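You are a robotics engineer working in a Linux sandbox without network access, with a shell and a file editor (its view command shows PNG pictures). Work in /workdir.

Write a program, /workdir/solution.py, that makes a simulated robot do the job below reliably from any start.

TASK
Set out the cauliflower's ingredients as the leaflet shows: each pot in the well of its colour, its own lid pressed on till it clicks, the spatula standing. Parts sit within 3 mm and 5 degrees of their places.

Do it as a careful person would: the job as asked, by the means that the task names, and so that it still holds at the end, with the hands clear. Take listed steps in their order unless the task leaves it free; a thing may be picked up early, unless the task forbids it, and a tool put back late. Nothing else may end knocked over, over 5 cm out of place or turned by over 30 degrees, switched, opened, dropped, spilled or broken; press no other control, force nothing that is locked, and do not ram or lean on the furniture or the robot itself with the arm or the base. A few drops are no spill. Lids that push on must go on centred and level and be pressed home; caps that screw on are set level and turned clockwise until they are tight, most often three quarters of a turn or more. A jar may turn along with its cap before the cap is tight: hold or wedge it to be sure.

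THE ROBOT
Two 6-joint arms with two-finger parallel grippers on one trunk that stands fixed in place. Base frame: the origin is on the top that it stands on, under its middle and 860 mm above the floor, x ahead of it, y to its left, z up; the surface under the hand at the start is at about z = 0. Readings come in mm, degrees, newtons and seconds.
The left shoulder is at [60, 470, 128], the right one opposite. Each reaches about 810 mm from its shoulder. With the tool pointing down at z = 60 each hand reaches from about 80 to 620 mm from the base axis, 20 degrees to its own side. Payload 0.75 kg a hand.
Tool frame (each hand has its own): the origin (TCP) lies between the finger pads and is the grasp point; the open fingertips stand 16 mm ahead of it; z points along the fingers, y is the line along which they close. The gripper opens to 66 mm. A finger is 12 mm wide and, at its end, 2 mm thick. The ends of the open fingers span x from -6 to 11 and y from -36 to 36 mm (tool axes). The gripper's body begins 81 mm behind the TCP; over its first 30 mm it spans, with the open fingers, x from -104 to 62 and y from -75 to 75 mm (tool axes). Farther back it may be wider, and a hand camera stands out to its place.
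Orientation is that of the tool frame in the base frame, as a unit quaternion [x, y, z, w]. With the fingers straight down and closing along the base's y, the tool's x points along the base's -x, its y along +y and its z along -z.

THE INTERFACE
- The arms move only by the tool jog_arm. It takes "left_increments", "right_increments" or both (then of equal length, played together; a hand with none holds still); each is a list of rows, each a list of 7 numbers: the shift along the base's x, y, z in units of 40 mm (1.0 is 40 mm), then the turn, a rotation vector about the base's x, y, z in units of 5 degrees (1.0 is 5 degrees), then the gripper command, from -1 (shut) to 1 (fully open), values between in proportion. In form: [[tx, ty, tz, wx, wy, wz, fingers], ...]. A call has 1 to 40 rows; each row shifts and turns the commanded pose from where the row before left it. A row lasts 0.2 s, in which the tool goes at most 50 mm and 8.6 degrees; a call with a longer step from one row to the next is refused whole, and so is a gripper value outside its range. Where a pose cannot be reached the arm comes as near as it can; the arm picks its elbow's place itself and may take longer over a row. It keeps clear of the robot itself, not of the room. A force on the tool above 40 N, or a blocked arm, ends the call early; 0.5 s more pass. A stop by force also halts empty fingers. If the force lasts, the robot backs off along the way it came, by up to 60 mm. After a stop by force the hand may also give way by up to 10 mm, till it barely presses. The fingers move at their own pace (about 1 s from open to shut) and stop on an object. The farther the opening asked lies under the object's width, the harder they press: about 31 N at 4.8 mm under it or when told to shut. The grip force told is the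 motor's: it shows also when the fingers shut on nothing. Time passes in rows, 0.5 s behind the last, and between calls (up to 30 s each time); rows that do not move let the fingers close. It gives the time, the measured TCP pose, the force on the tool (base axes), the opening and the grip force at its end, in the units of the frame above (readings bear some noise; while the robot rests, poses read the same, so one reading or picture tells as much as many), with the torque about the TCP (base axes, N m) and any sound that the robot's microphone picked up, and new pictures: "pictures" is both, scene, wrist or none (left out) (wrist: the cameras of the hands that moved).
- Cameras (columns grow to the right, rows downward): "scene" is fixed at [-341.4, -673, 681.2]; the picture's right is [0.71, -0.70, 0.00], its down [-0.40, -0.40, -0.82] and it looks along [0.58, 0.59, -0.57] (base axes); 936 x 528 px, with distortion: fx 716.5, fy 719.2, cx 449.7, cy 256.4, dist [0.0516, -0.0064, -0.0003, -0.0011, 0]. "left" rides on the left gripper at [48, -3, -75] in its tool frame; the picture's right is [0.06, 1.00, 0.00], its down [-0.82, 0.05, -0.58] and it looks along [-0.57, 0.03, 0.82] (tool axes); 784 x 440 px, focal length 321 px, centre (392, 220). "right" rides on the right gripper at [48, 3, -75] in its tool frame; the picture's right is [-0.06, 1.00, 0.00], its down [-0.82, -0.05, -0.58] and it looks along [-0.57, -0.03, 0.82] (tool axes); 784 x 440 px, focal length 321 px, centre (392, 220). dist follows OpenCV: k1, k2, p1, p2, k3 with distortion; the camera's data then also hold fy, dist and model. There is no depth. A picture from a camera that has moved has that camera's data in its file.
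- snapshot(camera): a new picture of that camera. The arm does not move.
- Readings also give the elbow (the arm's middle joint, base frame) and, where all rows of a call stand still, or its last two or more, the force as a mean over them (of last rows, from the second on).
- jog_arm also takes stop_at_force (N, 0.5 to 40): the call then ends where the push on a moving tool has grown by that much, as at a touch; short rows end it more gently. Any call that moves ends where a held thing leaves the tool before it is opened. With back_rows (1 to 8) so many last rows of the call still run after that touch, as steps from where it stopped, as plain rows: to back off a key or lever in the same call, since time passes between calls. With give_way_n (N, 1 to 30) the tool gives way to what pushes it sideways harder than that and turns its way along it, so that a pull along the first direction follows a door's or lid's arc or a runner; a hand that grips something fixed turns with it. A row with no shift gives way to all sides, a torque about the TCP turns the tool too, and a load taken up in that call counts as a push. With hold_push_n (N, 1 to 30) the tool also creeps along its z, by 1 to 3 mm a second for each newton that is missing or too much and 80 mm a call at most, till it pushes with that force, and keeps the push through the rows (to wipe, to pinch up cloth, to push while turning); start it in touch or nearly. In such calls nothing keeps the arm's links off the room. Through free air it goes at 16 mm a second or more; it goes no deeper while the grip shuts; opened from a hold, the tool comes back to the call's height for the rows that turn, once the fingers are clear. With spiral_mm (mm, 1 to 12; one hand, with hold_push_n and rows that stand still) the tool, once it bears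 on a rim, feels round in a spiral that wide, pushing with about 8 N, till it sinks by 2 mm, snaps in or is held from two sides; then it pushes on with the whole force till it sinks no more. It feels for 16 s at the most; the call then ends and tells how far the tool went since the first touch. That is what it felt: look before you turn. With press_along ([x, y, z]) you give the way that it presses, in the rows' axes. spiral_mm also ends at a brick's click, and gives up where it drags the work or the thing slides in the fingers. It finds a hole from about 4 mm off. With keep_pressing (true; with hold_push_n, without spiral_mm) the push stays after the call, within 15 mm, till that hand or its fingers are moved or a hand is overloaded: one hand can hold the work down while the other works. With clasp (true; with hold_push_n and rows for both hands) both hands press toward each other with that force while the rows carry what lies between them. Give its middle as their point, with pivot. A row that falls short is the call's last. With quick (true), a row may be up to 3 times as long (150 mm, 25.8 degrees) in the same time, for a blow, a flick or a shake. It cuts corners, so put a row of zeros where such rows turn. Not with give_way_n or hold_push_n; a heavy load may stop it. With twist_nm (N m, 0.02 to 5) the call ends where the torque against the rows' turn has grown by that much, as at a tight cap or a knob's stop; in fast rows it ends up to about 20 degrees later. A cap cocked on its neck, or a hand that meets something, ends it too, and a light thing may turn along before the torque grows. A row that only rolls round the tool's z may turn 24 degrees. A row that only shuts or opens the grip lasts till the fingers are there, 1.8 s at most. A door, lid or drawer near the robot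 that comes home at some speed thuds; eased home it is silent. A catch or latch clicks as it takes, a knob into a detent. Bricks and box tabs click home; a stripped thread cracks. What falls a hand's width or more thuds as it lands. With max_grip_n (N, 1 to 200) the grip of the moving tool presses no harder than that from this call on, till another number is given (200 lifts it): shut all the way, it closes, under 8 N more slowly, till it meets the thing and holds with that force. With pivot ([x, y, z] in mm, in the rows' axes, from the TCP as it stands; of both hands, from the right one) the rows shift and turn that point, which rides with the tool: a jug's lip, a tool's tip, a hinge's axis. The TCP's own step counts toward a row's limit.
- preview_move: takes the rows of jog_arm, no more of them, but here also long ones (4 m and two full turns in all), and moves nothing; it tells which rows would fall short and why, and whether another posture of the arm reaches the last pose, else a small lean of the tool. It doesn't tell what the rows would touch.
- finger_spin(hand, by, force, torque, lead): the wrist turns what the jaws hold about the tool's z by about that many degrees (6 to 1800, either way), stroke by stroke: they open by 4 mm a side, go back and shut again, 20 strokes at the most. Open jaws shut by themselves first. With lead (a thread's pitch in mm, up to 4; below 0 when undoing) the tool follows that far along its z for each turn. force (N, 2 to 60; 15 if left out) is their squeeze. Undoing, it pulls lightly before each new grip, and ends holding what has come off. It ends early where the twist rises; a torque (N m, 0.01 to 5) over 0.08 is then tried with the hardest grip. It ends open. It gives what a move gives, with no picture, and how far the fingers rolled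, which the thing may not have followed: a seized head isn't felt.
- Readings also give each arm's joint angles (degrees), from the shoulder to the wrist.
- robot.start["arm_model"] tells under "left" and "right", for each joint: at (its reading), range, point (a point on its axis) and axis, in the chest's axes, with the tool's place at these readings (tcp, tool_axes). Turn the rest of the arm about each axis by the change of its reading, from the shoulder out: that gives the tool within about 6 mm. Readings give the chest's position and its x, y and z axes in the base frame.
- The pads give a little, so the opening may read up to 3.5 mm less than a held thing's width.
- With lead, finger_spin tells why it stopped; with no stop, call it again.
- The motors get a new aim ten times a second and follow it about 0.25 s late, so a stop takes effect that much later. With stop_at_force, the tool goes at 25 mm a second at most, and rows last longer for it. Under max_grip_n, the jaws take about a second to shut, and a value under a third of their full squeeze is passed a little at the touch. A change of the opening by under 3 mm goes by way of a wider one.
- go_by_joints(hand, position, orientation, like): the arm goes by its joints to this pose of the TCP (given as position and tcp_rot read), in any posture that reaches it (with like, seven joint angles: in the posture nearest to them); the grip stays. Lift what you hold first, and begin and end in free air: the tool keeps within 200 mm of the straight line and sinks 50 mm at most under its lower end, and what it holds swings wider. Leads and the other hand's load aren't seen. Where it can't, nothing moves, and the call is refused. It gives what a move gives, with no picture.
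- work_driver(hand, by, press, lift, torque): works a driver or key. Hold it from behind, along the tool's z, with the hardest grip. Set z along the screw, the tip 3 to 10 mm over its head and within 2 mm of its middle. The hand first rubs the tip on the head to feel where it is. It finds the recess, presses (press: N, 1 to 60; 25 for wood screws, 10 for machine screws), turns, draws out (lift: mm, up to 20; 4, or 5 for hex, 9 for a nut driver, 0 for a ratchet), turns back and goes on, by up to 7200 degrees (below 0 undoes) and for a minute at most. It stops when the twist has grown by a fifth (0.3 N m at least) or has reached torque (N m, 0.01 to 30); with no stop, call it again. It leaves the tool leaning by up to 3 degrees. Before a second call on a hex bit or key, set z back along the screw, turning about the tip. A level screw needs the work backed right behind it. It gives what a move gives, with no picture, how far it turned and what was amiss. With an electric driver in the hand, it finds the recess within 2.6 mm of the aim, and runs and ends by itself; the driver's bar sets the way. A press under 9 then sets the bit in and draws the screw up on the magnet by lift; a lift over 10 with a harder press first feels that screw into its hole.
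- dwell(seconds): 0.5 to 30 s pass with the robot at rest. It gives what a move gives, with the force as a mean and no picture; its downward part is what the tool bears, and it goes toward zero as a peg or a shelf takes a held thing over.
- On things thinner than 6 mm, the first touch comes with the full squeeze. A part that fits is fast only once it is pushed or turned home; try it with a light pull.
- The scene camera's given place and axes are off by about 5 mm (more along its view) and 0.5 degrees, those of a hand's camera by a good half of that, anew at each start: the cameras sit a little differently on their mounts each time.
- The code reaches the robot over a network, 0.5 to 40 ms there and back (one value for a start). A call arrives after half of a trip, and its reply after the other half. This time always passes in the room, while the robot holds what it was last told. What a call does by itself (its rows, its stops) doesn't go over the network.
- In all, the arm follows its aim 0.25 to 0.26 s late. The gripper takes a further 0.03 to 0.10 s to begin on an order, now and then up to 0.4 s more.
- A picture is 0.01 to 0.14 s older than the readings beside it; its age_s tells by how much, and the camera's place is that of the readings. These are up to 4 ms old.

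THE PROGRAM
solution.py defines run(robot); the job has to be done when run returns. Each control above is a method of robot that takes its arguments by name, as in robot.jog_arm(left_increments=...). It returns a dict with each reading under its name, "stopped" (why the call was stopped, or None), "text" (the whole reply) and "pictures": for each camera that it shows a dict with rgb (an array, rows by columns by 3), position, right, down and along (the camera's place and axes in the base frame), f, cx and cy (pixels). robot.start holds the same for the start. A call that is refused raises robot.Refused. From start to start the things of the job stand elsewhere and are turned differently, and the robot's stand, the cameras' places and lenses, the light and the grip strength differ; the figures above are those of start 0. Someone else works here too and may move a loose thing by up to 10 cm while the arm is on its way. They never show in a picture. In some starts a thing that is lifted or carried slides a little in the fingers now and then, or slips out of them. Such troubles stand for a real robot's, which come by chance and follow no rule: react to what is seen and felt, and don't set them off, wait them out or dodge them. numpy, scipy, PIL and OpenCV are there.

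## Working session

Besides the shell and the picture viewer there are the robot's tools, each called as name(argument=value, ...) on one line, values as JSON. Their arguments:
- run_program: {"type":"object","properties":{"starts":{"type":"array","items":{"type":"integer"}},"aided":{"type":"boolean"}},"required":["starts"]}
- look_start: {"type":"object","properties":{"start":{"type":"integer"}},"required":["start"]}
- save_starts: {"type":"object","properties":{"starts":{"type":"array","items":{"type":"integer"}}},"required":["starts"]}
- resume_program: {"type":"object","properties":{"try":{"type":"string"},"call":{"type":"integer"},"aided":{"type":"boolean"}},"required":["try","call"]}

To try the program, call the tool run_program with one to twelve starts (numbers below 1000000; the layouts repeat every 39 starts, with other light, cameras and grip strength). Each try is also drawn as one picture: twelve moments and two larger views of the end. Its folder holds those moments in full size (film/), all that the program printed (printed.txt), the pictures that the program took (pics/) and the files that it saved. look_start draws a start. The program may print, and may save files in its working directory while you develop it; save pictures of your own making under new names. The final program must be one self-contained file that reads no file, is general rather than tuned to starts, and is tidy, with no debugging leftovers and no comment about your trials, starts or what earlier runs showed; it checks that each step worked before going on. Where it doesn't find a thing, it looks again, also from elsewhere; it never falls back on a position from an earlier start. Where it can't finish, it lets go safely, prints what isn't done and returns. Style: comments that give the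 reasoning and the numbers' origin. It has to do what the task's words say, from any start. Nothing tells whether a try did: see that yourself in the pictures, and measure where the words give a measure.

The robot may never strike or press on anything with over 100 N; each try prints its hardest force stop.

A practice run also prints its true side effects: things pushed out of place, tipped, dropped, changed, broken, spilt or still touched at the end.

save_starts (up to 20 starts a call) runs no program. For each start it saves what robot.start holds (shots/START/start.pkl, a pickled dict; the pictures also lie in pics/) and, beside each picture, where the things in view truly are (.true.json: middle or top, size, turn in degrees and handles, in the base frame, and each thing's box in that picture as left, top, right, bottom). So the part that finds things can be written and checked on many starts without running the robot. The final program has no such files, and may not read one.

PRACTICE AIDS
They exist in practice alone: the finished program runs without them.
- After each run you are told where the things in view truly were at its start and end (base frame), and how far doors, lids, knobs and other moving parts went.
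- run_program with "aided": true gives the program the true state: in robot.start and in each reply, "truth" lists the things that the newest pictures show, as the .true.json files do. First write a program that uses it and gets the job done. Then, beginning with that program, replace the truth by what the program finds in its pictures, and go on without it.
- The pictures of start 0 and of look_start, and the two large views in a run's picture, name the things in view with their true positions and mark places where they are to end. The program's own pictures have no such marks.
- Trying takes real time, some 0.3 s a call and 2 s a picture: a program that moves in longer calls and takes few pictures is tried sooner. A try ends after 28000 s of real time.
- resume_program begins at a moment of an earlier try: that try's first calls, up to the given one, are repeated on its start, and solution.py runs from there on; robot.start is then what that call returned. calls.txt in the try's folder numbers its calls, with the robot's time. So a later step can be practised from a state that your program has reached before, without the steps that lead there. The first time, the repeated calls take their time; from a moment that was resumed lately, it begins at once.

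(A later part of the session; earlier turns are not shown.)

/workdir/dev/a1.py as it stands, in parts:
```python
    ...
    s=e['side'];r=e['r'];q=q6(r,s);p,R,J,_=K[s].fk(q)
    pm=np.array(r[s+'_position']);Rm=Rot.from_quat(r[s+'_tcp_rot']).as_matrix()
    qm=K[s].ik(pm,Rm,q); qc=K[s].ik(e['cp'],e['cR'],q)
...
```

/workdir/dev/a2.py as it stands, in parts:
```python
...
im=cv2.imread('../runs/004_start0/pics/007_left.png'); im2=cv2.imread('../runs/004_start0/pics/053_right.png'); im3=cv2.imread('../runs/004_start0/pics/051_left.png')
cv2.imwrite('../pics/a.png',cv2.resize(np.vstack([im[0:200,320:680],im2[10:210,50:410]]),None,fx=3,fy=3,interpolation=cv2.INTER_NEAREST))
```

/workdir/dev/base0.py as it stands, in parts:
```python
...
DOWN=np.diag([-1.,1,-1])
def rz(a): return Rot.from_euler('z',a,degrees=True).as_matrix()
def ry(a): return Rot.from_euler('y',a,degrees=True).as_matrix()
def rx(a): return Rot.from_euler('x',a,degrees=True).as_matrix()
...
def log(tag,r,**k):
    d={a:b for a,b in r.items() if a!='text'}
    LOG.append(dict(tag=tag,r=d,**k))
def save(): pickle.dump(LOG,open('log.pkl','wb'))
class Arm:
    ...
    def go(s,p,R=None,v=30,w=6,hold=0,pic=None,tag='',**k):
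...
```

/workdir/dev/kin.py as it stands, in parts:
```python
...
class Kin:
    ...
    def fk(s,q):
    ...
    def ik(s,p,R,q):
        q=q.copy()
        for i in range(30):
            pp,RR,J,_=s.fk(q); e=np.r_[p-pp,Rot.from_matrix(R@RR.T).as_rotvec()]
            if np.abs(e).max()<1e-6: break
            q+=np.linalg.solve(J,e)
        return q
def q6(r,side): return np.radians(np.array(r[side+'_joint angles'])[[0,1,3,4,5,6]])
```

View /workdir/pics/a.png

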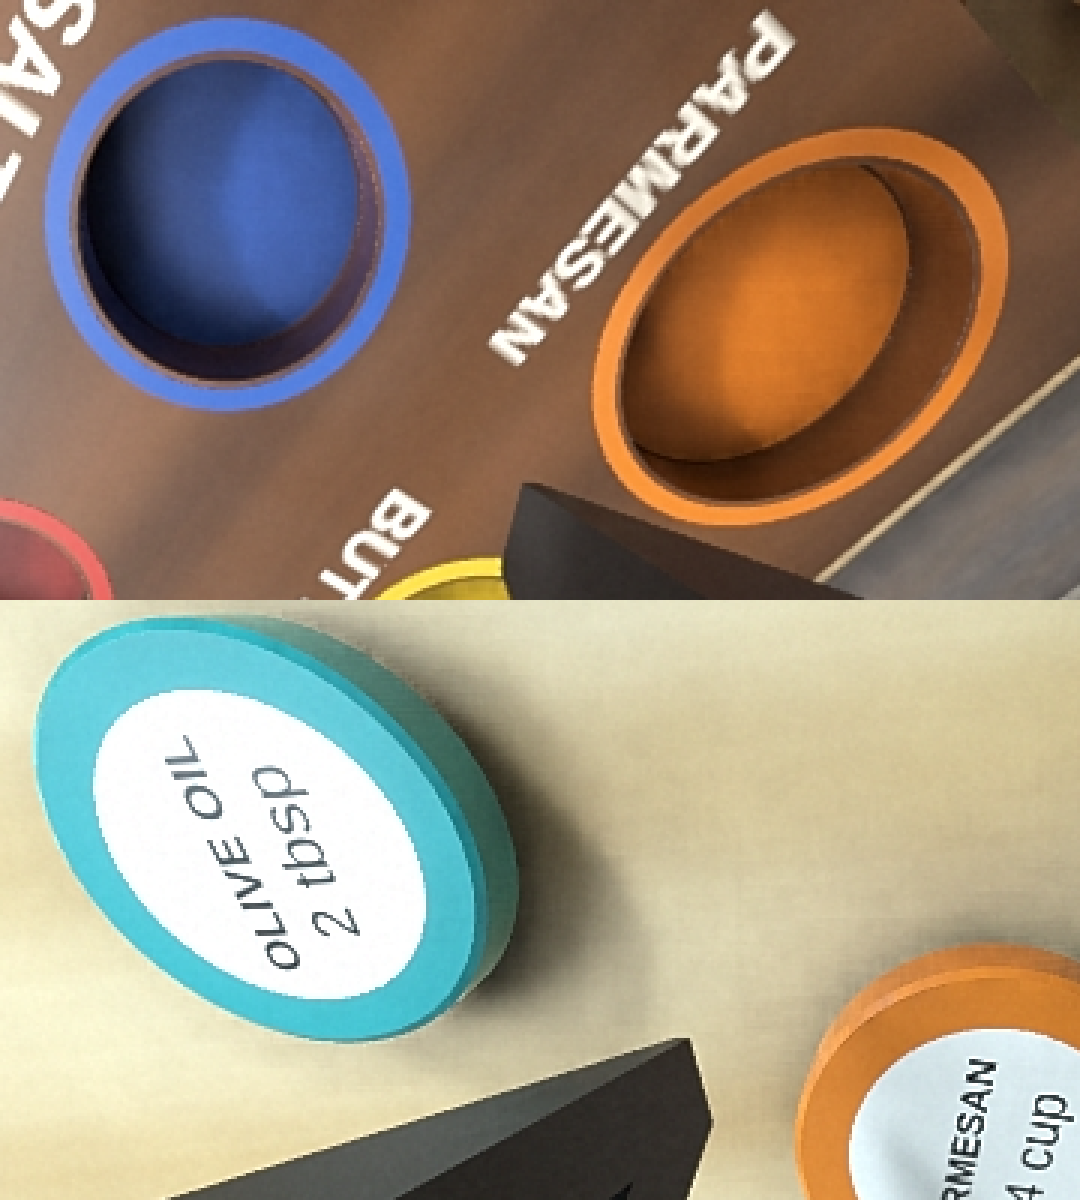

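```bash
cd /workdir; cat > dev/e2.py <<'E'
BL={0:(270,0),1:(320,50),5:(320,-50),2:(220,0)}
def run(robot):
    log('start',robot.start)
    T={t['name']:t for t in robot.start['truth']}
    sp=T['pink mini spatula']['centre']; bx,by=sp[0]-85,sp[1]+370
    rng=np.random.default_rng(int(bx+by))
    A={s:Arm(robot,s) for s in('left','right')}; K={s:Kin(robot.start,s) for s in A}
    park={'left':[300,380,300],'right':[300,-380,300]}
    for s in A: A[s].go(park[s],DOWN,tag='park',pic='both')
    for s,sg in(('left',1),('right',-1)):
        a=A[s]; k=K[s]
        for g in(-1,1):
            a.g=g; a.go([230,sg*300,330],ry(10)@DOWN,hold=4,pic='wrist',tag='survey')
        n=0
        while n<14:
            p=np.array([bx+rng.uniform(-120,30),by+sg*rng.uniform(-80,170),rng.uniform(110,200)])
            rad=np.degrees(np.arctan2(p[1]-sg*470,p[0]-60))
            yaw=rng.uniform(min(rad,0)-20,max(rad,0)+20)
            R=rz(rad)@ry(-rng.uniform(-10,30))@rz(yaw-rad)@rx(rng.uniform(-10,10))@DOWN
            w=p-200*R[:,2]-[60,sg*470,128]
            if np.linalg.norm(w)>590 or p[0]<150: continue
            n+=1
            a.go(p,R,pic='wrist',tag='cal')
        p0=np.array([bx-30,by+sg*120,120.]); R0=rz(-sg*50)@DOWN
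        a.go(p0,R0,tag='fr')
        q0=k.ik(p0,R0,q6(a.r,s)); dq=np.zeros(6)
        for i in range(24):
            dq=np.clip(dq*0.6+rng.normal(0,1.2,6),-3,3)
            p,R,_,_=k.fk(q0+np.radians(dq)); a.go(p,R,tag='fr',pic='wrist' if i%3==0 else None)
        a.go(park[s],DOWN,tag='park')
    save()
E
cat dev/base0.py dev/kin.py dev/e2.py > solution.py
```

```text
(no output)
```

run_program(starts=[0,1,5], aided=true)

```text
start 0: the program ran to its end; ended at 114 s after 86 calls; force stops 0; side effects: none; picture: runs/005_start0/film.png
truly, at the start (base frame, mm): orange parmesan pot middle [326.0, 204.0, 32.0], turned 95.0 degrees; yellow butter pot middle [419.0, 200.0, 26.0], turned 125.0 degrees; teal oil pot middle [117.0, 351.0, 20.0], turned 101.0 degrees; purple garlic pot middle [378.0, 352.0, 32.0], turned 17.0 degrees; blue salt pot middle [248.0, 223.0, 32.0], turned 101.0 degrees; red pepper pot middle [189.0, 326.0, 32.0], turned -166.0 degrees; green herbs pot middle [105.0, 207.0, 17.0], turned 87.0 degrees; pink mini spatula middle [355.0, -370.0, 75.0], turned -90.0 degrees; orange parmesan lid middle [256.0, -210.0, 20.0], turned 162.0 degrees; yellow butter lid middle [114.0, -197.0, 8.0], turned -152.0 degrees; teal oil lid middle [206.0, -285.0, 20.0], turned 178.0 degrees; purple garlic lid middle [423.0, -147.0, 8.0], turned 124.0 degrees; blue salt lid middle [353.0, -297.0, 20.0], turned 73.0 degrees; red pepper lid middle [101.0, -311.0, 8.0], turned -86.0 degrees; green herbs lid middle [148.0, -88.0, 20.0], turned -177.0 degrees; small mixing bowl middle [375.0, -535.0, 39.0], turned -90.0 degrees
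truly, at the end (base frame, mm): orange parmesan pot middle [326.0, 204.0, 32.0], turned 95.0 degrees; yellow butter pot middle [419.0, 200.0, 26.0], turned 125.0 degrees; teal oil pot middle [117.0, 351.0, 20.0], turned 101.0 degrees; purple garlic pot middle [378.0, 352.0, 32.0], turned 17.0 degrees; blue salt pot middle [248.0, 223.0, 32.0], turned 101.0 degrees; red pepper pot middle [189.0, 326.0, 32.0], turned -166.0 degrees; green herbs pot middle [105.0, 207.0, 17.0], turned 87.0 degrees; pink mini spatula middle [355.0, -370.0, 75.0], turned -90.0 degrees; orange parmesan lid middle [256.0, -210.0, 20.0], turned 162.0 degrees; yellow butter lid middle [114.0, -197.0, 8.0], turned -152.0 degrees; teal oil lid middle [206.0, -285.0, 20.0], turned 178.0 degrees; purple garlic lid middle [423.0, -147.0, 8.0], turned 124.0 degrees; blue salt lid middle [353.0, -297.0, 20.0], turned 73.0 degrees; red pepper lid middle [101.0, -311.0, 8.0], turned -86.0 degrees; green herbs lid middle [148.0, -88.0, 20.0], turned -177.0 degrees; small mixing bowl middle [375.0, -535.0, 39.0], turned -90.0 degrees
 1.3
fr right t 98.4 cmd [ 246.6 -125.1  125.4] err [-0.6 -1.1 -4.4] rot [-0.6 -0.4  0.2] F [1.1 1.9 0.1] w 65.9 None real 0.7
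fr right t 99.1 cmd [ 239.2 -118.5  122.9] err [ 1.6 -2.2 -3.6] rot [-0.4  0.1 -0.4] F [0.2 2.7 0. ] w 65.9 None real 1.7
fr right t 99.8 cmd [ 244.  -118.8  106.7] err [-0.9 -0.4  4.2] rot [ 0.6 -0.7  0.4] F [ 0.8 -0.6  0.1] w 65.9 None real 0.8
fr right t 100.6 cmd [ 244.  -116.1  111.1] err [-1.8 -4.   0.1] rot [-0.1 -0.6  0.1] F [-1.2 -1.7  0. ] w 65.9 None real 0.7
fr right t 101.3 cmd [ 251.5 -112.9  123.4] err [-2.3 -4.4 -8. ] rot [-1.1  0.3  0.4] F [-0.1 -0.3 -1. ] w 65.9 None real 1.7
fr right t 102.0 cmd [ 236.2 -111.3  124.6] err [ 1.3 -4.5 -7.7] rot [-1.   0.3 -0.3] F [ 0.7 -1.4 -1.5] w 65.9 None real 0.8
fr right t 102.7 cmd [ 222.5 -109.4  122.1] err [ 0.9 -3.2 -4.9] rot [-0.4  0.1 -0.4] F [ 0.7  1.2 -0.4] w 65.9 None real 0.7
fr right t 103.7 cmd [229.4 -99.6 142.5] err [-1.2 -4.4 -8.4] rot [-1.3  0.2  0.4] F [ 0.1 -0.4 -1.2] w 65.9 None real 2.4
fr right t 104.4 cmd [ 237.3 -102.4  131.2] err [-1.2 -0.7  2.8] rot [ 0.4 -0.5 -0.6] F [-0.2  0.3  0.7] w 65.9 None real 0.8
fr right t 105.2 cmd [ 237.2 -111.9  131.4] err [ 0.2 -0.7  1.3] rot [ 0.4 -0.3 -0.6] F [1.1 1.9 1.7] w 65.9 None real 0.8
fr right t 105.9 cmd [ 244.3 -110.6  121.8] err [-1.  -1.   4.6] rot [ 0.5 -0.6 -0.2] F [0.3 0.  0.9] w 65.9 None real 1.8
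fr right t 106.6 cmd [ 256.7 -112.4  132.9] err [-2.6 -3.8 -4.5] rot [-0.6  0.4  0.6] F [ 0.  -1.8 -0.7] w 65.9 None real 0.7
fr right t 107.3 cmd [ 240.5 -107.6  137.1] err [-0.1 -4.4 -7.6] rot [-1.2  0.1 -0.1] F [ 0.5  0.  -0.5] w 65.9 None real 0.6
fr right t 108.0 cmd [ 235.2 -102.   117.6] err [ 1.1 -6.4  0.4] rot [-0.3 -0.6 -0.6] F [-1.3 -1.3  0.2] w 65.9 None real 1.5
fr right t 108.8 cmd [ 235.  -116.8  119.5] err [ 1.8 -0.6 -3.5] rot [-0.  -0.1 -0.1] F [ 2.2  1.8 -0.2] w 65.9 None real 0.9
fr right t 109.5 cmd [ 232.1 -117.7  118.6] err [ 2.4 -1.3 -2.9] rot [-0.1  0.1 -0.1] F [0.7 2.7 0.3] w 65.9 None real 1.5
fr right t 110.2 cmd [ 222.2 -118.2  120.7] err [ 2.  -1.5 -3.7] rot [-0.4 -0.4  0.1] F [ 1.   2.5 -0.2] w 65.9 None real 1.4
fr right t 110.9 cmd [ 238.9 -125.8  135. ] err [-0.2 -0.8 -3.1] rot [-0.7  0.   0.3] F [1.2 1.8 0. ] w 65.9 None real 0.9
fr right t 111.6 cmd [ 235.  -118.2  127.9] err [ 0.2 -3.4  2.8] rot [ 0.  -0.8  0.4] F [-1.  -1.1  0.5] w 65.9 None real 0.9
park right t 114.3 cmd [ 300. -380.  300.] err [ 1.6 -0.2 -2.4] rot [-0.8  0.1  0. ] F [ 0.1  0.2 -0.5] w 65.9 None real 3.2

start 1: the program ran to its end; ended at 122 s after 86 calls; force stops 0; side effects: none; picture: runs/005_start1/film.png
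truly, at the start (base frame, mm): orange parmesan pot middle [419.0, 431.0, 32.0], turned 30.0 degrees; yellow butter pot middle [494.0, 258.0, 22.0], turned 86.0 degrees; teal oil pot middle [291.0, 457.0, 32.0], turned 7.0 degrees; purple garlic pot middle [151.0, 343.0, 20.0], turned -55.0 degrees; blue salt pot middle [223.0, 410.0, 32.0], turned 119.0 degrees; red pepper pot middle [270.0, 338.0, 32.0], turned 109.0 degrees; green herbs pot middle [491.0, 116.0, 17.0], turned 93.0 degrees; pink mini spatula middle [405.0, -320.0, 75.0], turned -90.0 degrees; orange parmesan lid middle [235.0, -162.0, 20.0], turned -90.0 degrees; yellow butter lid middle [160.0, -195.0, 8.0], turned -3.0 degrees; teal oil lid middle [202.0, -323.0, 20.0], turned 134.0 degrees; purple garlic lid middle [191.0, -74.0, 20.0], turned -111.0 degrees; blue salt lid middle [475.0, -158.0, 8.0], turned 81.0 degrees; red pepper lid middle [300.0, -327.0, 20.0], turned 65.0 degrees; green herbs lid middle [262.0, -239.0, 20.0], turned -56.0 degrees; walnut prep block middle [320.0, 50.0, 30.0], turned -90.0 degrees
truly, at the end (base frame, mm): orange parmesan pot middle [419.0, 431.0, 32.0], turned 30.0 degrees; yellow butter pot middle [494.0, 258.0, 22.0], turned 86.0 degrees; teal oil pot middle [291.0, 457.0, 32.0], turned 7.0 degrees; blue salt pot middle [223.0, 410.0, 32.0], turned 119.0 degrees; red pepper pot middle [270.0, 338.0, 32.0], turned 109.0 degrees; green herbs pot middle [491.0, 116.0, 17.0], turned 93.0 degrees; pink mini spatula middle [405.0, -320.0, 75.0], turned -90.0 degrees; orange parmesan lid middle [235.0, -162.0, 20.0], turned -90.0 degrees; yellow butter lid middle [160.0, -195.0, 8.0], turned -3.0 degrees; teal oil lid middle [202.0, -323.0, 20.0], turned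 134.0 degrees; purple garlic lid middle [191.0, -74.0, 20.0], turned -111.0 degrees; blue salt lid middle [475.0, -158.0, 8.0], turned 81.0 degrees; red pepper lid middle [300.0, -327.0, 20.0], turned 65.0 degrees; green herbs lid middle [262.0, -239.0, 20.0], turned -56.0 degrees; small mixing bowl middle [425.0, -485.0, 39.0], turned -90.0 degrees; teaspoon middle [275.0, -480.0, 7.0], turned -86.0 degrees
truly, parts that move: hot plate dial turns from 0 (shut) to -240 (open) degrees: -0 at the start, -0 to -0 on the way, -0 at the end
  0.9] rot [ 0.   1.4 -0.3] F [-1.1 -2.8  0.2] w 65.6 None real 0.8
fr right t 105.5 cmd [270.4 -47.6 107. ] err [ 3.2 -6.1  6.6] rot [ 0.7  0.7 -0.6] F [-0.1  0.1  1.2] w 65.6 None real 0.8
fr right t 106.3 cmd [272.1 -68.8  95.2] err [-1.8 -1.6  4.8] rot [0.9 1.  0.3] F [0.6 1.3 0.5] w 65.6 None real 1.7
fr right t 107.1 cmd [278.4 -62.8 113.2] err [-2.2 -6.2 -7.2] rot [-0.8  1.8  0.6] F [ 0.2 -0.5 -0.8] w 65.6 None real 0.9
fr right t 107.8 cmd [263.7 -55.3 127.7] err [  2.   -5.3 -10.8] rot [-1.5  1.8  0.1] F [-0.2  0.3 -2.6] w 65.6 None real 1.5
fr right t 108.5 cmd [283.7 -66.9 131.9] err [ 1.7 -1.9 -7. ] rot [-0.7  1.6  0.6] F [1.6 2.1 0.4] w 65.6 None real 1.7
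fr right t 109.3 cmd [279.1 -66.2 135.3] err [ 2.8 -1.3 -4.9] rot [-0.4  1.6  0.2] F [1.7 3.6 0. ] w 65.6 None real 0.7
fr right t 110.2 cmd [284.  -72.9 135.4] err [ 1.4 -1.9 -4.2] rot [-0.4  1.6 -0.3] F [2.4 2.5 0.6] w 65.6 None real 1.0
fr right t 110.9 cmd [289.7 -85.9 128.5] err [-0.2 -0.1 -3.4] rot [-0.2  1.4  0.1] F [ 1.8  2.6 -0.3] w 65.6 None real 1.9
fr right t 111.7 cmd [297.4 -90.5 127. ] err [-1.4 -4.1 -2. ] rot [-0.5  1.3  0.4] F [ 0.9  0.5 -0.3] w 65.6 None real 0.6
fr right t 112.4 cmd [298.  -80.5 139.1] err [ 0.8 -7.7 -7.9] rot [-1.3  2.  -0.5] F [ 0.  -1.3 -1.3] w 65.6 None real 0.6
fr right t 113.2 cmd [296.9 -67.4 135.4] err [ 1.3 -8.2 -2.3] rot [-0.7  1.2  0.1] F [ 0.1 -0.7 -0.3] w 65.6 None real 1.6
fr right t 113.9 cmd [307.6 -70.2 138.4] err [-1.6 -6.2  2.6] rot [0.3 1.5 0.3] F [-2.2 -2.2  0. ] w 65.6 None real 1.2
fr right t 114.7 cmd [308.4 -71.3 120.8] err [-2.9 -5.1  4.7] rot [0.4 1.  0.7] F [-1.5 -1.8 -0.9] w 65.6 None real 0.6
fr right t 115.4 cmd [288.4 -69.4 109.2] err [ 2.5 -5.   4.5] rot [ 0.5  0.8 -0. ] F [-1.5 -1.1  0.6] w 65.6 None real 1.8
fr right t 116.2 cmd [291.  -66.9 113.3] err [ 0.2 -4.9  0.2] rot [-0.2  1.1 -0.2] F [-0.1 -0.2  0.2] w 65.6 None real 0.8
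fr right t 116.9 cmd [293.4 -73.3 109.3] err [ 0.2 -1.6  3.8] rot [ 0.5  1.1 -0.1] F [ 0.5  0.3 -0.2] w 65.6 None real 0.7
fr right t 117.7 cmd [275.3 -79.4  97.3] err [ 4.6 -4.7  6.7] rot [0.8 0.6 0. ] F [-0.3  0.   1.1] w 65.6 None real 1.5
fr right t 118.4 cmd [271.6 -67.2 121.8] err [-0.4 -7.5 -8.7] rot [-1.2  2.2 -0.5] F [ 0.2  0.2 -0.8] w 65.6 None real 0.6
fr right t 119.2 cmd [267.7 -75.8 106.4] err [-1.1 -2.   4.5] rot [0.2 0.6 0.7] F [0.7 1.5 1.2] w 65.6 None real 0.6
park right t 122.4 cmd [ 300. -380.  300.] err [ 1.   0.4 -0.4] rot [0.5 0.9 0.3] F [-0.2 -0.2 -1.1] w 65.6 None real 3.4

start 5: the program ran to its end; ended at 119 s after 86 calls; force stops 0; side effects: none; picture: runs/005_start5/film.png
truly, at the start (base frame, mm): orange parmesan pot middle [211.0, 333.0, 32.0], turned -165.0 degrees; yellow butter pot middle [426.0, 235.0, 32.0], turned 103.0 degrees; teal oil pot middle [469.0, 320.0, 26.0], turned 142.0 degrees; purple garlic pot middle [280.0, 290.0, 32.0], turned 115.0 degrees; blue salt pot middle [139.0, 147.0, 20.0], turned -80.0 degrees; red pepper pot middle [332.0, 220.0, 32.0], turned 161.0 degrees; green herbs pot middle [156.0, 247.0, 20.0], turned -112.0 degrees; pink mini spatula middle [405.0, -420.0, 75.0], turned -90.0 degrees; orange parmesan lid middle [145.0, -314.0, 8.0], turned -78.0 degrees; yellow butter lid middle [365.0, -288.0, 20.0], turned 171.0 degrees; teal oil lid middle [345.0, -396.0, 20.0], turned -56.0 degrees; purple garlic lid middle [493.0, -427.0, 8.0], turned -27.0 degrees; blue salt lid middle [149.0, -197.0, 8.0], turned 2.0 degrees; red pepper lid middle [298.0, -315.0, 20.0], turned 69.0 degrees; green herbs lid middle [257.0, -416.0, 20.0], turned -26.0 degrees; walnut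 prep block middle [320.0, -50.0, 30.0], turned -90.0 degrees
truly, at the end (base frame, mm): orange parmesan pot middle [211.0, 333.0, 32.0], turned -165.0 degrees; yellow butter pot middle [426.0, 235.0, 32.0], turned 103.0 degrees; purple garlic pot middle [280.0, 290.0, 32.0], turned 115.0 degrees; blue salt pot middle [139.0, 147.0, 20.0], turned -80.0 degrees; red pepper pot middle [332.0, 220.0, 32.0], turned 161.0 degrees; green herbs pot middle [156.0, 247.0, 20.0], turned -112.0 degrees; pink mini spatula middle [405.0, -420.0, 75.0], turned -90.0 degrees; orange parmesan lid middle [145.0, -314.0, 8.0], turned -78.0 degrees; yellow butter lid middle [365.0, -288.0, 20.0], turned 171.0 degrees; teal oil lid middle [345.0, -396.0, 20.0], turned -56.0 degrees; purple garlic lid middle [493.0, -427.0, 8.0], turned -27.0 degrees; blue salt lid middle [149.0, -197.0, 8.0], turned 2.0 degrees; red pepper lid middle [298.0, -315.0, 20.0], turned 69.0 degrees; green herbs lid middle [257.0, -416.0, 20.0], turned -26.0 degrees; steel pot middle [435.0, 585.0, 139.0], turned -90.0 degrees; hot plate dial middle [294.0, 555.0, 32.0], turned to -0.0 degrees (shut 0.0, open -240.0)
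truly, parts that move: hot plate dial turns from 0 (shut) to -240 (open) degrees: -0 at the start, -0 to -0 on the way, -0 at the end
None real 0.9
fr right t 103.0 cmd [ 289.9 -176.2  121.4] err [ 1.  -1.8  2.7] rot [ 0.8  1.6 -0.4] F [1.8 1.3 0.9] w 66.0 None real 0.9
fr right t 103.8 cmd [ 295.8 -177.4  125.8] err [-3.6 -3.3 -1.9] rot [-0.1  1.8  0.7] F [-0.4  1.2 -1.2] w 66.0 None real 1.7
fr right t 104.5 cmd [ 306.9 -175.3  130.4] err [-4.8 -3.7 -2.8] rot [-0.1  1.9  0.7] F [-0.7 -0.4 -1.2] w 66.0 None real 0.7
fr right t 105.2 cmd [ 308.7 -170.5  143.3] err [-2.9 -4.9 -4.5] rot [-0.4  2.5 -0.1] F [-0.2  0.  -0.8] w 66.0 None real 1.6
fr right t 106.0 cmd [ 305.9 -185.1  124.6] err [-1.7  0.6  6.5] rot [1.1 1.2 0.1] F [ 0.1  1.1 -0.4] w 66.0 None real 1.6
fr right t 106.7 cmd [ 289.7 -190.4  112.2] err [ 0.5 -2.4  5.2] rot [ 0.7  1.3 -0.2] F [0.1 0.8 0. ] w 66.0 None real 0.7
fr right t 107.5 cmd [ 297.9 -177.2  120.1] err [-4.4 -6.5 -1. ] rot [-0.2  2.1  0.2] F [-0.8 -1.  -1.6] w 66.0 None real 1.0
fr right t 108.2 cmd [ 299.2 -174.3  109.2] err [-4.3 -3.5  4.2] rot [0.7 1.1 0.4] F [-1.6 -1.6 -0.5] w 66.0 None real 1.8
fr right t 108.9 cmd [ 304.4 -180.8  119.3] err [-4.7 -1.8 -4.2] rot [-0.6  2.3 -0. ] F [ 0.4 -0.1 -2. ] w 66.0 None real 0.7
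fr right t 109.7 cmd [ 292.2 -168.9  138. ] err [-2.  -4.9 -5. ] rot [-0.5  2.1  0.1] F [-0.4  0.7 -0.7] w 66.0 None real 0.9
fr right t 110.4 cmd [ 312.4 -172.7  147.8] err [-4.7 -4.2 -5.2] rot [-0.6  2.5  0. ] F [-0.5 -1.1 -1.8] w 66.0 None real 1.5
fr right t 111.4 cmd [ 304.1 -180.1  118.9] err [ 0.3 -1.9  8.4] rot [ 1.4  1.  -0.4] F [ 0.7 -0.1  0.7] w 66.0 None real 1.7
fr right t 112.1 cmd [ 289.8 -168.8  115.5] err [ 0.1 -3.8  8. ] rot [0.9 0.9 0.4] F [ 1.  -1.2  0.7] w 66.0 None real 0.6
fr right t 112.8 cmd [ 289.9 -175.5  125.3] err [-0.5 -2.  -0.4] rot [ 0.4  1.8 -0.8] F [1.3 0.7 0. ] w 66.0 None real 1.7
fr right t 113.6 cmd [ 278.8 -171.5  116. ] err [-0.4 -1.4  7.6] rot [ 1.2  1.1 -0.5] F [0.1 0.3 0.2] w 66.0 None real 0.8
fr right t 114.3 cmd [ 274.2 -176.5  100.5] err [-0.3 -0.8  8. ] rot [ 1.4  1.1 -0.3] F [0.6 0.3 0.3] w 66.0 None real 0.8
fr right t 115.1 cmd [ 279.  -170.9  108.5] err [-2.4 -4.3  3.5] rot [ 0.5  1.7 -0.6] F [-0.5 -1.8  0. ] w 66.0 None real 1.8
fr right t 115.9 cmd [ 282.5 -171.6  104.5] err [-4.8 -2.4  5.8] rot [0.4 1.3 0.8] F [-0.7 -1.4  0.5] w 66.0 None real 0.8
fr right t 116.6 cmd [ 286.6 -172.3  107.1] err [-5.6 -4.   3.2] rot [0.4 1.6 0.8] F [-1.  -1.5 -0.5] w 66.0 None real 0.7
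park right t 119.2 cmd [ 300. -380.  300.] err [-0.7 -0.2  2.6] rot [0.7 1.  0.5] F [-0.7 -1.4 -1.4] w 66.0 None real 3.6
```

```bash
ls /workdir/runs
```

```text
002_start1
004_start0
005_start0
005_start1
005_start5
```

```bash
cd /workdir/dev; cat > a3.py <<'E'
from kin import *
import matplotlib; matplotlib.use('Agg'); import matplotlib.pyplot as plt
np.set_printoptions(precision=2,suppress=True,linewidth=200)
fig,ax=plt.subplots(6,6,figsize=(18,11))
row=0
for run in('005_start0','005_start1','005_start5'):
  L=pickle.load(open(f'../runs/{run}/log.pkl','rb')); st=L[0]['r']
  for s in('left','right'):
    K=Kin(st,s); D=[];prev=None
    for e in L[1:]:
        if e['side']!=s: continue
        r=e['r'];q=q6(r,s)
        pm=np.array(r[s+'_position']);Rm=Rot.from_quat(r[s+'_tcp_rot']).as_matrix()
        qm=K.ik(pm,Rm,q); qc=K.ik(e['cp'],e['cR'],q)
        if e['tag']=='fr' and prev is not None: D.append(np.degrees(np.r_[qc-prev,qc-qm]))
        prev=qm
    D=np.array(D)[1:]
    for j in range(6): ax[row,j].plot(D[:,j],D[:,6+j],'.'); ax[row,j].grid(); ax[row,j].set_ylim(-2.5,2.5)
    row+=1
plt.tight_layout(); plt.savefig('../pics/a.png',dpi=80)
E
python3 a3.py
```

```text
Traceback (most recent call last):
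  File "/workdir/dev/a3.py", line 2, in <module>
    import matplotlib; matplotlib.use('Agg'); import matplotlib.pyplot as plt
    ^^^^^^^^^^^^^^^^^
ModuleNotFoundError: No module named 'matplotlib'
```

```bash
cd /workdir/dev; python3 -m pip list 2>/dev/null | head -30; cat > a3.py <<'E'
from kin import *
from scipy.optimize import least_squares
np.set_printoptions(precision=2,suppress=True,linewidth=200)
for run in('005_start0','005_start1','005_start5'):
  L=pickle.load(open(f'../runs/{run}/log.pkl','rb')); st=L[0]['r']
  for s in('left','right'):
    K=Kin(st,s); D=[];prev=None
    for e in L[1:]:
        if e['side']!=s: continue
        r=e['r'];q=q6(r,s)
        pm=np.array(r[s+'_position']);Rm=Rot.from_quat(r[s+'_tcp_rot']).as_matrix()
        qm=K.ik(pm,Rm,q); qc=K.ik(e['cp'],e['cR'],q)
        if e['tag']=='fr' and prev is not None: D.append(np.degrees(np.r_[qc-prev,qc-qm]))
        prev=qm
    D=np.array(D)[1:]; out=[]
    for j in range(6):
        f=lambda x: x[0]+np.clip(D[:,j]-x[0],-x[1],x[1])*x[2]-D[:,6+j]
        o=least_squares(f,[0,.6,1]); out.append('off %5.2f d %.2f k %.2f rms %.2f|'%(*o.x,np.std(o.fun)))
    print(run[4:],s[0],*out)
E
python3 a3.py
```

```text
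start0 l off  0.24 d 0.25 k 1.14 rms 0.09| off  0.26 d 0.67 k 0.86 rms 0.09| off -0.47 d 0.58 k 0.95 rms 0.10| off -0.75 d 0.84 k 0.22 rms 0.10| off -0.45 d 0.71 k 0.25 rms 0.10| off  0.27 d 0.40 k 0.87 rms 0.13|
start0 r off  0.04 d 0.20 k 1.06 rms 0.09| off  0.33 d 0.81 k 0.82 rms 0.07| off -0.80 d 0.46 k 0.83 rms 0.12| off  0.33 d 1.34 k 0.19 rms 0.14| off -0.17 d -0.97 k -0.52 rms 0.17| off -0.10 d 1.52 k 0.34 rms 0.15|
start1 l off  0.39 d 0.20 k 0.94 rms 0.10| off  0.06 d 0.63 k 0.78 rms 0.18| off -0.72 d 0.98 k 0.60 rms 0.22| off -0.78 d 0.17 k 0.97 rms 0.13| off  0.06 d 1.86 k 0.13 rms 0.22| off  0.61 d 1.46 k 0.19 rms 0.17|
start1 r off  0.77 d 0.22 k 1.10 rms 0.10| off  0.23 d 1.03 k 0.92 rms 0.21| off -0.56 d 1.22 k 0.54 rms 0.32| off -1.08 d 0.63 k 0.34 rms 0.13| off -0.53 d -0.31 k -0.06 rms 0.24| off  1.09 d 0.41 k 0.64 rms 0.15|
start5 l off  0.01 d 0.28 k 1.14 rms 0.09| off -0.24 d 0.79 k 0.93 rms 0.11| off -0.52 d 0.46 k 1.25 rms 0.19| off -0.40 d 0.36 k 0.49 rms 0.10| off  0.20 d 0.22 k 0.83 rms 0.19| off  0.14 d 0.87 k 0.27 rms 0.11|
start5 r off  0.77 d 0.30 k 0.89 rms 0.12| off  0.26 d 0.75 k 0.91 rms 0.12| off -0.04 d 0.68 k 0.62 rms 0.17| off -1.55 d 0.44 k 0.49 rms 0.08| off -1.02 d 0.03 k 1.54 rms 0.18| off  1.38 d 1.90 k 0.23 rms 0.17|
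```

```bash
cd /workdir/dev; cat > util.py <<'E'
import cv2,numpy as np,pickle
np.set_printoptions(precision=2,suppress=True,linewidth=220)
def sheet(ims,cols,name='a',scale=1):
    ims=[cv2.cvtColor(i,cv2.COLOR_GRAY2RGB) if i.ndim==2 else i for i in ims]
    h=max(i.shape[0] for i in ims); w=max(i.shape[1] for i in ims)
    rows=-(-len(ims)//cols); S=np.zeros((rows*h,cols*w,3),np.uint8)
    for k,i in enumerate(ims): S[k//cols*h:k//cols*h+i.shape[0],k%cols*w:k%cols*w+i.shape[1]]=i
    if scale!=1: S=cv2.resize(S,None,fx=scale,fy=scale,interpolation=cv2.INTER_AREA if scale<1 else cv2.INTER_CUBIC)
    cv2.imwrite(f'/workdir/pics/{name}.png',S[...,::-1])
def load(run): return pickle.load(open(f'/workdir/runs/{run}/log.pkl','rb'))
E
python3 -c "
from util import *
ims=[]
for run in ('005_start1','005_start5'):
    L=load(run); ims+=[e['r']['pictures'][e['side']]['rgb'] for e in L if e['tag']=='survey'][(run[-1]=='5'):][::1][:3]
sheet(ims,2)
"
```

```text
(no output)
```

View /workdir/pics/a.png

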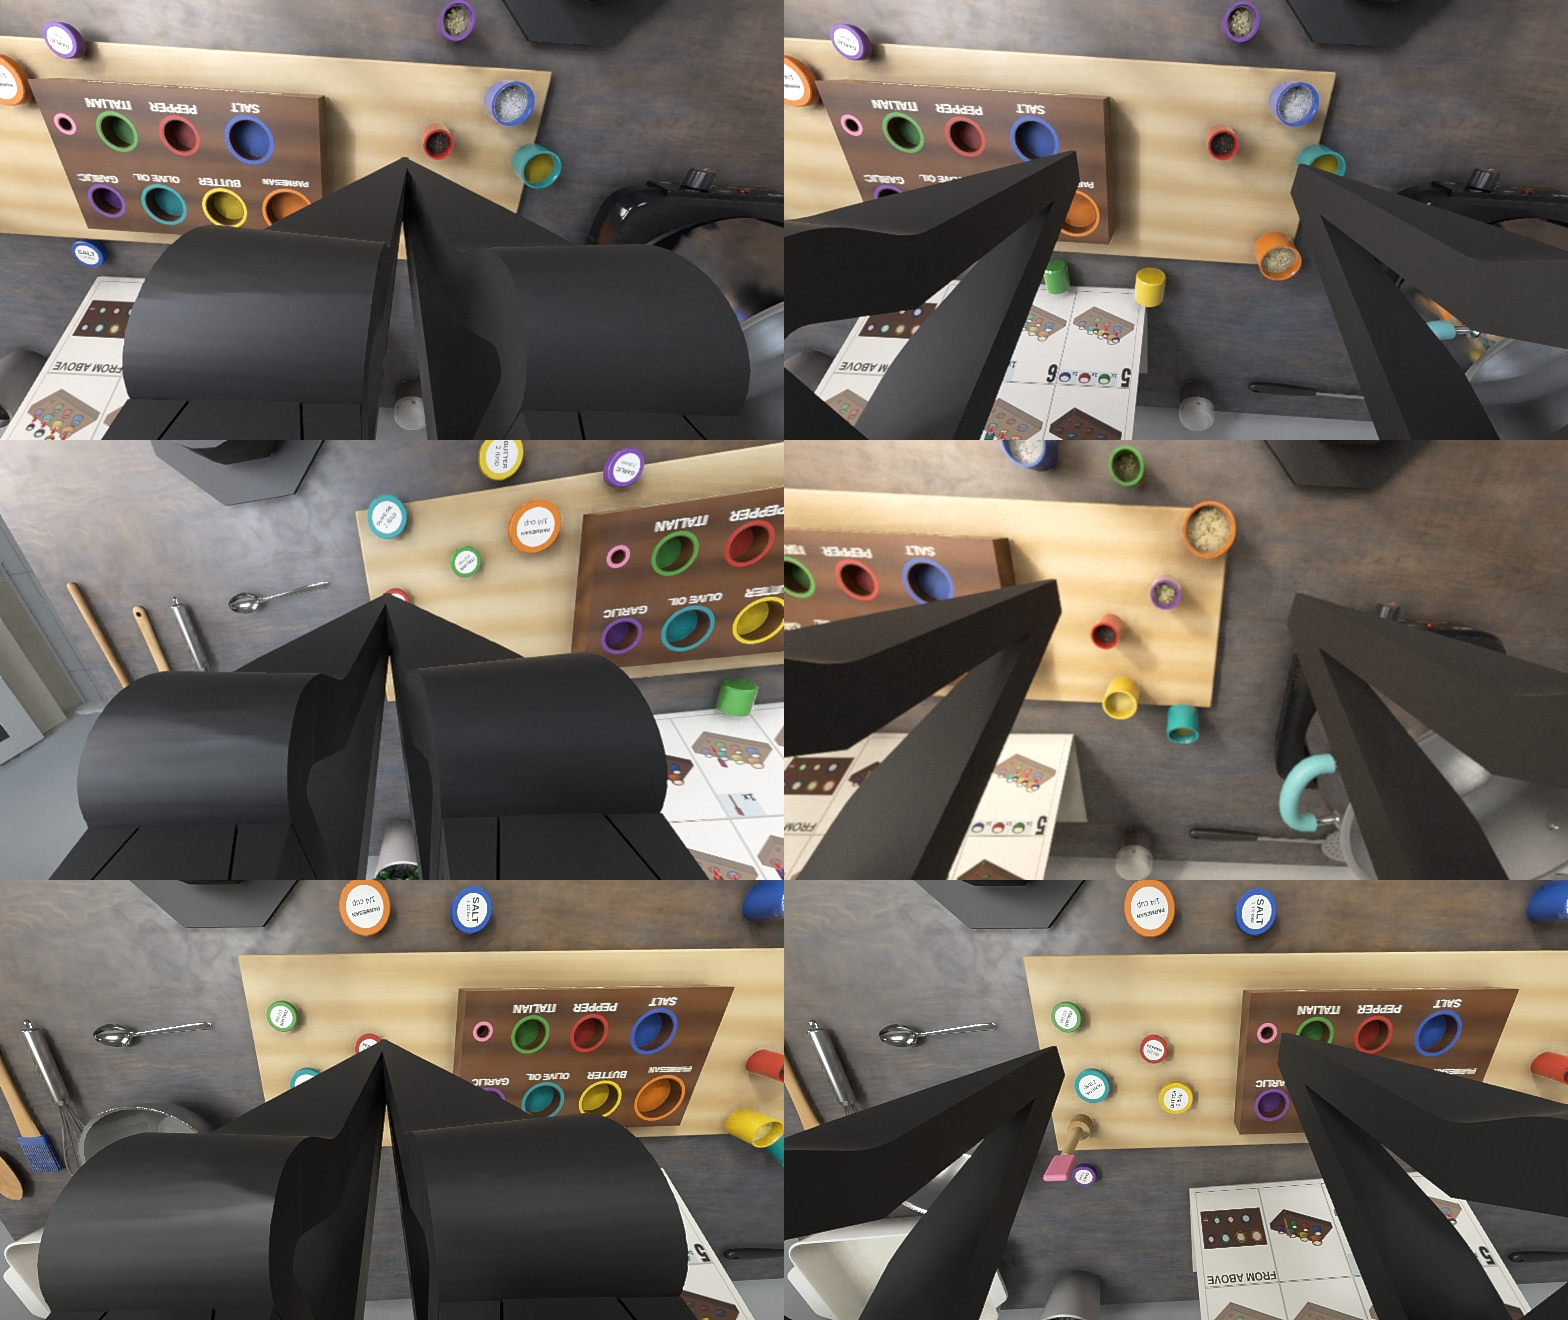

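```bash
cd /workdir/dev; cat > a4.py <<'E'
from util import *
from scipy.spatial.transform import Rotation as Rot
from scipy.optimize import least_squares
from scipy.ndimage import map_coordinates
from scipy.sparse import lil_matrix
BL={'0':(270,0),'1':(320,50),'5':(320,-50)}
W=dict(pink=(-45,-133,10),green=(-42,-75,23.5),red=(-42,-3,23.5),blue=(-42,76,28.5),purple=(42,-114,23.5),teal=(42,-44,28.5),yellow=(42,33,28.5),orange=(42,112,33.5))
HUE=dict(pink=330,green=110,red=0,blue=222,purple=275,teal=182,yellow=52,orange=25)
def score(rgb,c):
    h=cv2.cvtColor(rgb.astype(np.float32)/255,cv2.COLOR_RGB2HSV)
    d=np.abs((h[...,0]-HUE[c]+180)%360-180); ch=h[...,1]*h[...,2]
    w={'orange':12,'yellow':12,'red':12}.get(c,25); c0={'orange':.42,'yellow':.42,'red':.3}.get(c,.15)
    return np.clip(1.5-d/w,0,1)*np.clip((ch-c0)/.1+.5,0,1)
def proj(X,c,R): 
    Y=(X-c)@R; return Y[:,:2]/np.maximum(Y[:,2:],1)*321.1+[392,220]
def circ(w,dr=0,n=60):
    a=np.arange(n)*2*np.pi/n; return np.c_[w[0]+(w[2]+dr)*np.cos(a),w[1]+(w[2]+dr)*np.sin(a),np.full(n,48.)]
def samp(im,u): return cv2.remap(im,u[...,0].astype(np.float32),u[...,1].astype(np.float32),cv2.INTER_LINEAR,borderValue=0)
def pert(c,R,x): return c+x[:3],Rot.from_rotvec(x[3:6]/200).as_matrix()@R
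def edges(rgb,S,c,R,W,L):
    out=[];im=cv2.GaussianBlur(rgb.astype(np.float32),(0,0),.7)
    for k,w in W.items():
        u=proj(circ(w),c,R); n=proj(circ(w,.1),c,R)-u; t=np.roll(u,-1,0)-np.roll(u,1,0); t/=np.linalg.norm(t,axis=1)[:,None]+1e-9
        nn=np.c_[t[:,1],-t[:,0]]; nn*=np.sign((nn*n).sum(1))[:,None]
        s=np.arange(-L-3,L+3.01,.5); U=u[:,None]+nn[:,None]*s[None,:,None]
        P=samp(S[k],U); C=samp(im,U)
        st=P[:,:-8]-P[:,8:]; g=np.linalg.norm(C[:,3:-5]-C[:,5:-3],axis=2)
        sc=np.clip(st,0,1)*g; j=sc.argmax(1)
        for i in range(len(u)):
            jj=j[i]
            if st[i,jj]<.4 or jj<2 or jj>=sc.shape[1]-2 or not(8<u[i,0]<776 and 8<u[i,1]<432): continue
            jj=jj-1+g[i,jj-1:jj+2].argmax(); a,b,d=g[i,jj-1:jj+2]
            o=C[i,min(jj+10,len(s)-1)]
            if o[0]<o[2]*1.15 or o.max()<60: continue
            out.append((k,i,u[i]+nn[i]*(s[jj+4]+.5*np.clip((a-d)/(2*(a-2*b+d)-1e-9),-1,1)),nn[i]))
    return out
def res(E,c,R,W):
    U={k:proj(circ(w),c,R) for k,w in W.items()}
    return np.array([(U[k][i]-p)@n for k,i,p,n in E])
views=[]
for s in BL:
    for e in load('005_start'+s)[1:]:
        p=e['r']['pictures'].get(e['side'])
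        if p is None or e['tag']=='park': continue
        rgb=p['rgb']; c=p['position']-[*BL[s],0]; R=Rot.from_matrix(np.c_[p['right'],p['down'],p['along']]).as_matrix()
        S={k:score(rgb,k) for k in W}; B={k:cv2.GaussianBlur(S[k],(0,0),3) for k in W}
        best=(-1,)
        rng=np.random.default_rng(0); x0=np.zeros(6)
        for sig in(10,10,5,3,2,1):
            for it in range(150):
                x=x0+rng.normal(0,sig,6)*[.3,.3,.3,1,1,1]; cc,RR=pert(c,R,x)
                v=sum(samp(B[k],proj(circ(w,-2,20),cc,RR)[None]).sum()-samp(B[k],proj(circ(w,5,20),cc,RR)[None]).sum() for k,w in W.items())
                if v>best[0]: best=(v,x)
            x0=best[1]
        cc,RR=pert(c,R,x0)
        for L in(8,5,3):
            E=edges(rgb,S,cc,RR,W,L)
            if len(E)<60: break
            o=least_squares(lambda x:res(E,*pert(cc,RR,x),W),np.zeros(6),loss='soft_l1'); cc,RR=pert(cc,RR,o.x)
        else: views.append(dict(s=s,e=e,rgb=rgb,S={k:v.astype(np.float16) for k,v in S.items()},c0=c,R0=R,c=cc,R=RR,E=E))
print(len(views))
keys=list(W)
for it in range(4):
    # joint refinement of the wells and the cameras (cameras eliminated)
    H=np.zeros((24,24));g=np.zeros(24);tot=[]
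    for v in views:
        v['E']=E=edges(v['rgb'],{k:a.astype(np.float32) for k,a in v['S'].items()},v['c'],v['R'],W,4)
        o=least_squares(lambda x:res(E,*pert(v['c'],v['R'],x),W),np.zeros(6),loss='cauchy',f_scale=.6); v['c'],v['R']=pert(v['c'],v['R'],o.x)
        r=res(E,v['c'],v['R'],W); v['rms']=np.median(abs(r)); tot.append(v['rms']); w=1/np.sqrt(1+(r/.8)**2)
        Jc=np.array([(res(E,*pert(v['c'],v['R'],np.eye(6)[i]*.01),W)-r)/.01 for i in range(6)]).T*w[:,None]
        Jw=np.array([(res(E,v['c'],v['R'],{**W,k:np.array(W[k])+np.eye(3)[i]*.01})-r)/.01 for k in keys for i in range(3)]).T*w[:,None]
        Jw-=Jc@np.linalg.lstsq(Jc,Jw,rcond=None)[0]; H+=Jw.T@Jw; g+=Jw.T@(r*w)
    d=-np.linalg.solve(H+np.eye(24)*.1,g).reshape(8,3); W={k:np.array(W[k])+d[i] for i,k in enumerate(keys)}
    print(np.median(tot),np.max(tot))
for k in W: print(k,W[k])
for v in views: del v['S']
pickle.dump((W,views),open('views.pkl','wb'))
E
time python3 a4.py
```

```text
144
0.9294922829042265 1.4602909800390387
0.14651277864965317 0.3266812773755746
0.11939126643788209 0.18065863992503509
0.12345588350861622 0.20097962975732617
pink [ -49.1  -130.37   11.51]
green [-43.8  -73.85  22.43]
red [-43.38  -3.4   22.43]
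blue [-42.92  75.1   27.47]
purple [  43.38 -115.15   22.48]
teal [ 43.78 -43.64  27.52]
yellow [44.24 31.86 27.52]
orange [ 44.73 111.38  32.45]
real	2m46.943s
user	3m0.852s
sys	0m3.685s
```

```bash
cd /workdir/dev; cat > a5.py <<'E'
from util import *
W,views=pickle.load(open('views.pkl','rb'))
# orthographic mosaic of the block's top plane (median of many views)
def proj(X,c,R): 
    Y=(X-c)@R; return Y[:,:2]/np.maximum(Y[:,2:],1)*321.1+[392,220]
xs=np.arange(-110,110,.25); ys=np.arange(-175,175,.25); X=np.stack(np.meshgrid(xs,ys,indexing='ij'),-1).reshape(-1,2); X=np.c_[X,np.full(len(X),48.)]
acc=np.zeros((len(xs),len(ys),3)); n=np.zeros((len(xs),len(ys),1))
for v in views:
    if v['s']!='0' or v['e']['tag']!='cal': continue
    u=proj(X,v['c'],v['R']).reshape(len(xs),len(ys),2).astype(np.float32)
    im=cv2.remap(v['rgb'],u[...,0],u[...,1],cv2.INTER_CUBIC)
    m=(u[...,0]>2)&(u[...,0]<781)&(u[...,1]>2)&((u[...,1]<140)|((abs(u[...,0]-385)<90)&(u[...,1]<430)))
    acc+=im*m[...,None]; n+=m[...,None]
M=acc/np.maximum(n,1); sheet([M.astype(np.uint8)],1,scale=.8)
G=cv2.GaussianBlur(M,(0,0),1.5)
for y0 in(-130,-80,0,70,130):
    j=np.searchsorted(ys,y0); p=G[:,j-20:j+20].mean(1); g=np.linalg.norm(np.gradient(p,axis=0),axis=1)
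    print('y',y0,xs[:120][g[:120].argmax()],xs[-120:][g[-120:].argmax()])
for x0 in(-60,0,60):
    j=np.searchsorted(xs,x0); p=G[j-20:j+20].mean(0); g=np.linalg.norm(np.gradient(p,axis=0),axis=1)
    print('x',x0,ys[:110][g[:110].argmax()],ys[-110:][g[-110:].argmax()])
for k in('blue','red','pink','yellow'):
    w=W[k]; r=np.hypot(X[:,0]-w[0],X[:,1]-w[1]).reshape(len(xs),len(ys))
    rs=np.arange(w[2]-8,w[2]+1,.25); p=np.array([M[abs(r-a)<.15].mean(0) for a in rs]); g=np.linalg.norm(np.gradient(p,axis=0),axis=1)
    print(k,[(round(rs[i],1),round(g[i])) for i in range(1,len(rs)-1) if g[i]>g[i-1] and g[i]>=g[i+1] and g[i]>2])
E
python3 a5.py
```

```text
y -130 -93.5 84.75
y -80 -106.5 85.0
y 0 -93.0 85.25
y 70 -82.25 85.75
y 130 -92.5 86.0
x -60 -153.0 154.0
x 0 -153.5 153.75
x 60 -153.5 153.5
blue [(np.float64(22.7), 21), (np.float64(23.7), 22), (np.float64(27.5), 25)]
red [(np.float64(17.7), 26), (np.float64(18.7), 19), (np.float64(22.4), 22)]
pink [(np.float64(6.8), 45), (np.float64(7.8), 50), (np.float64(11.5), 55)]
yellow [(np.float64(23.8), 45), (np.float64(24.8), 7), (np.float64(26.3), 7), (np.float64(27.5), 48)]
```

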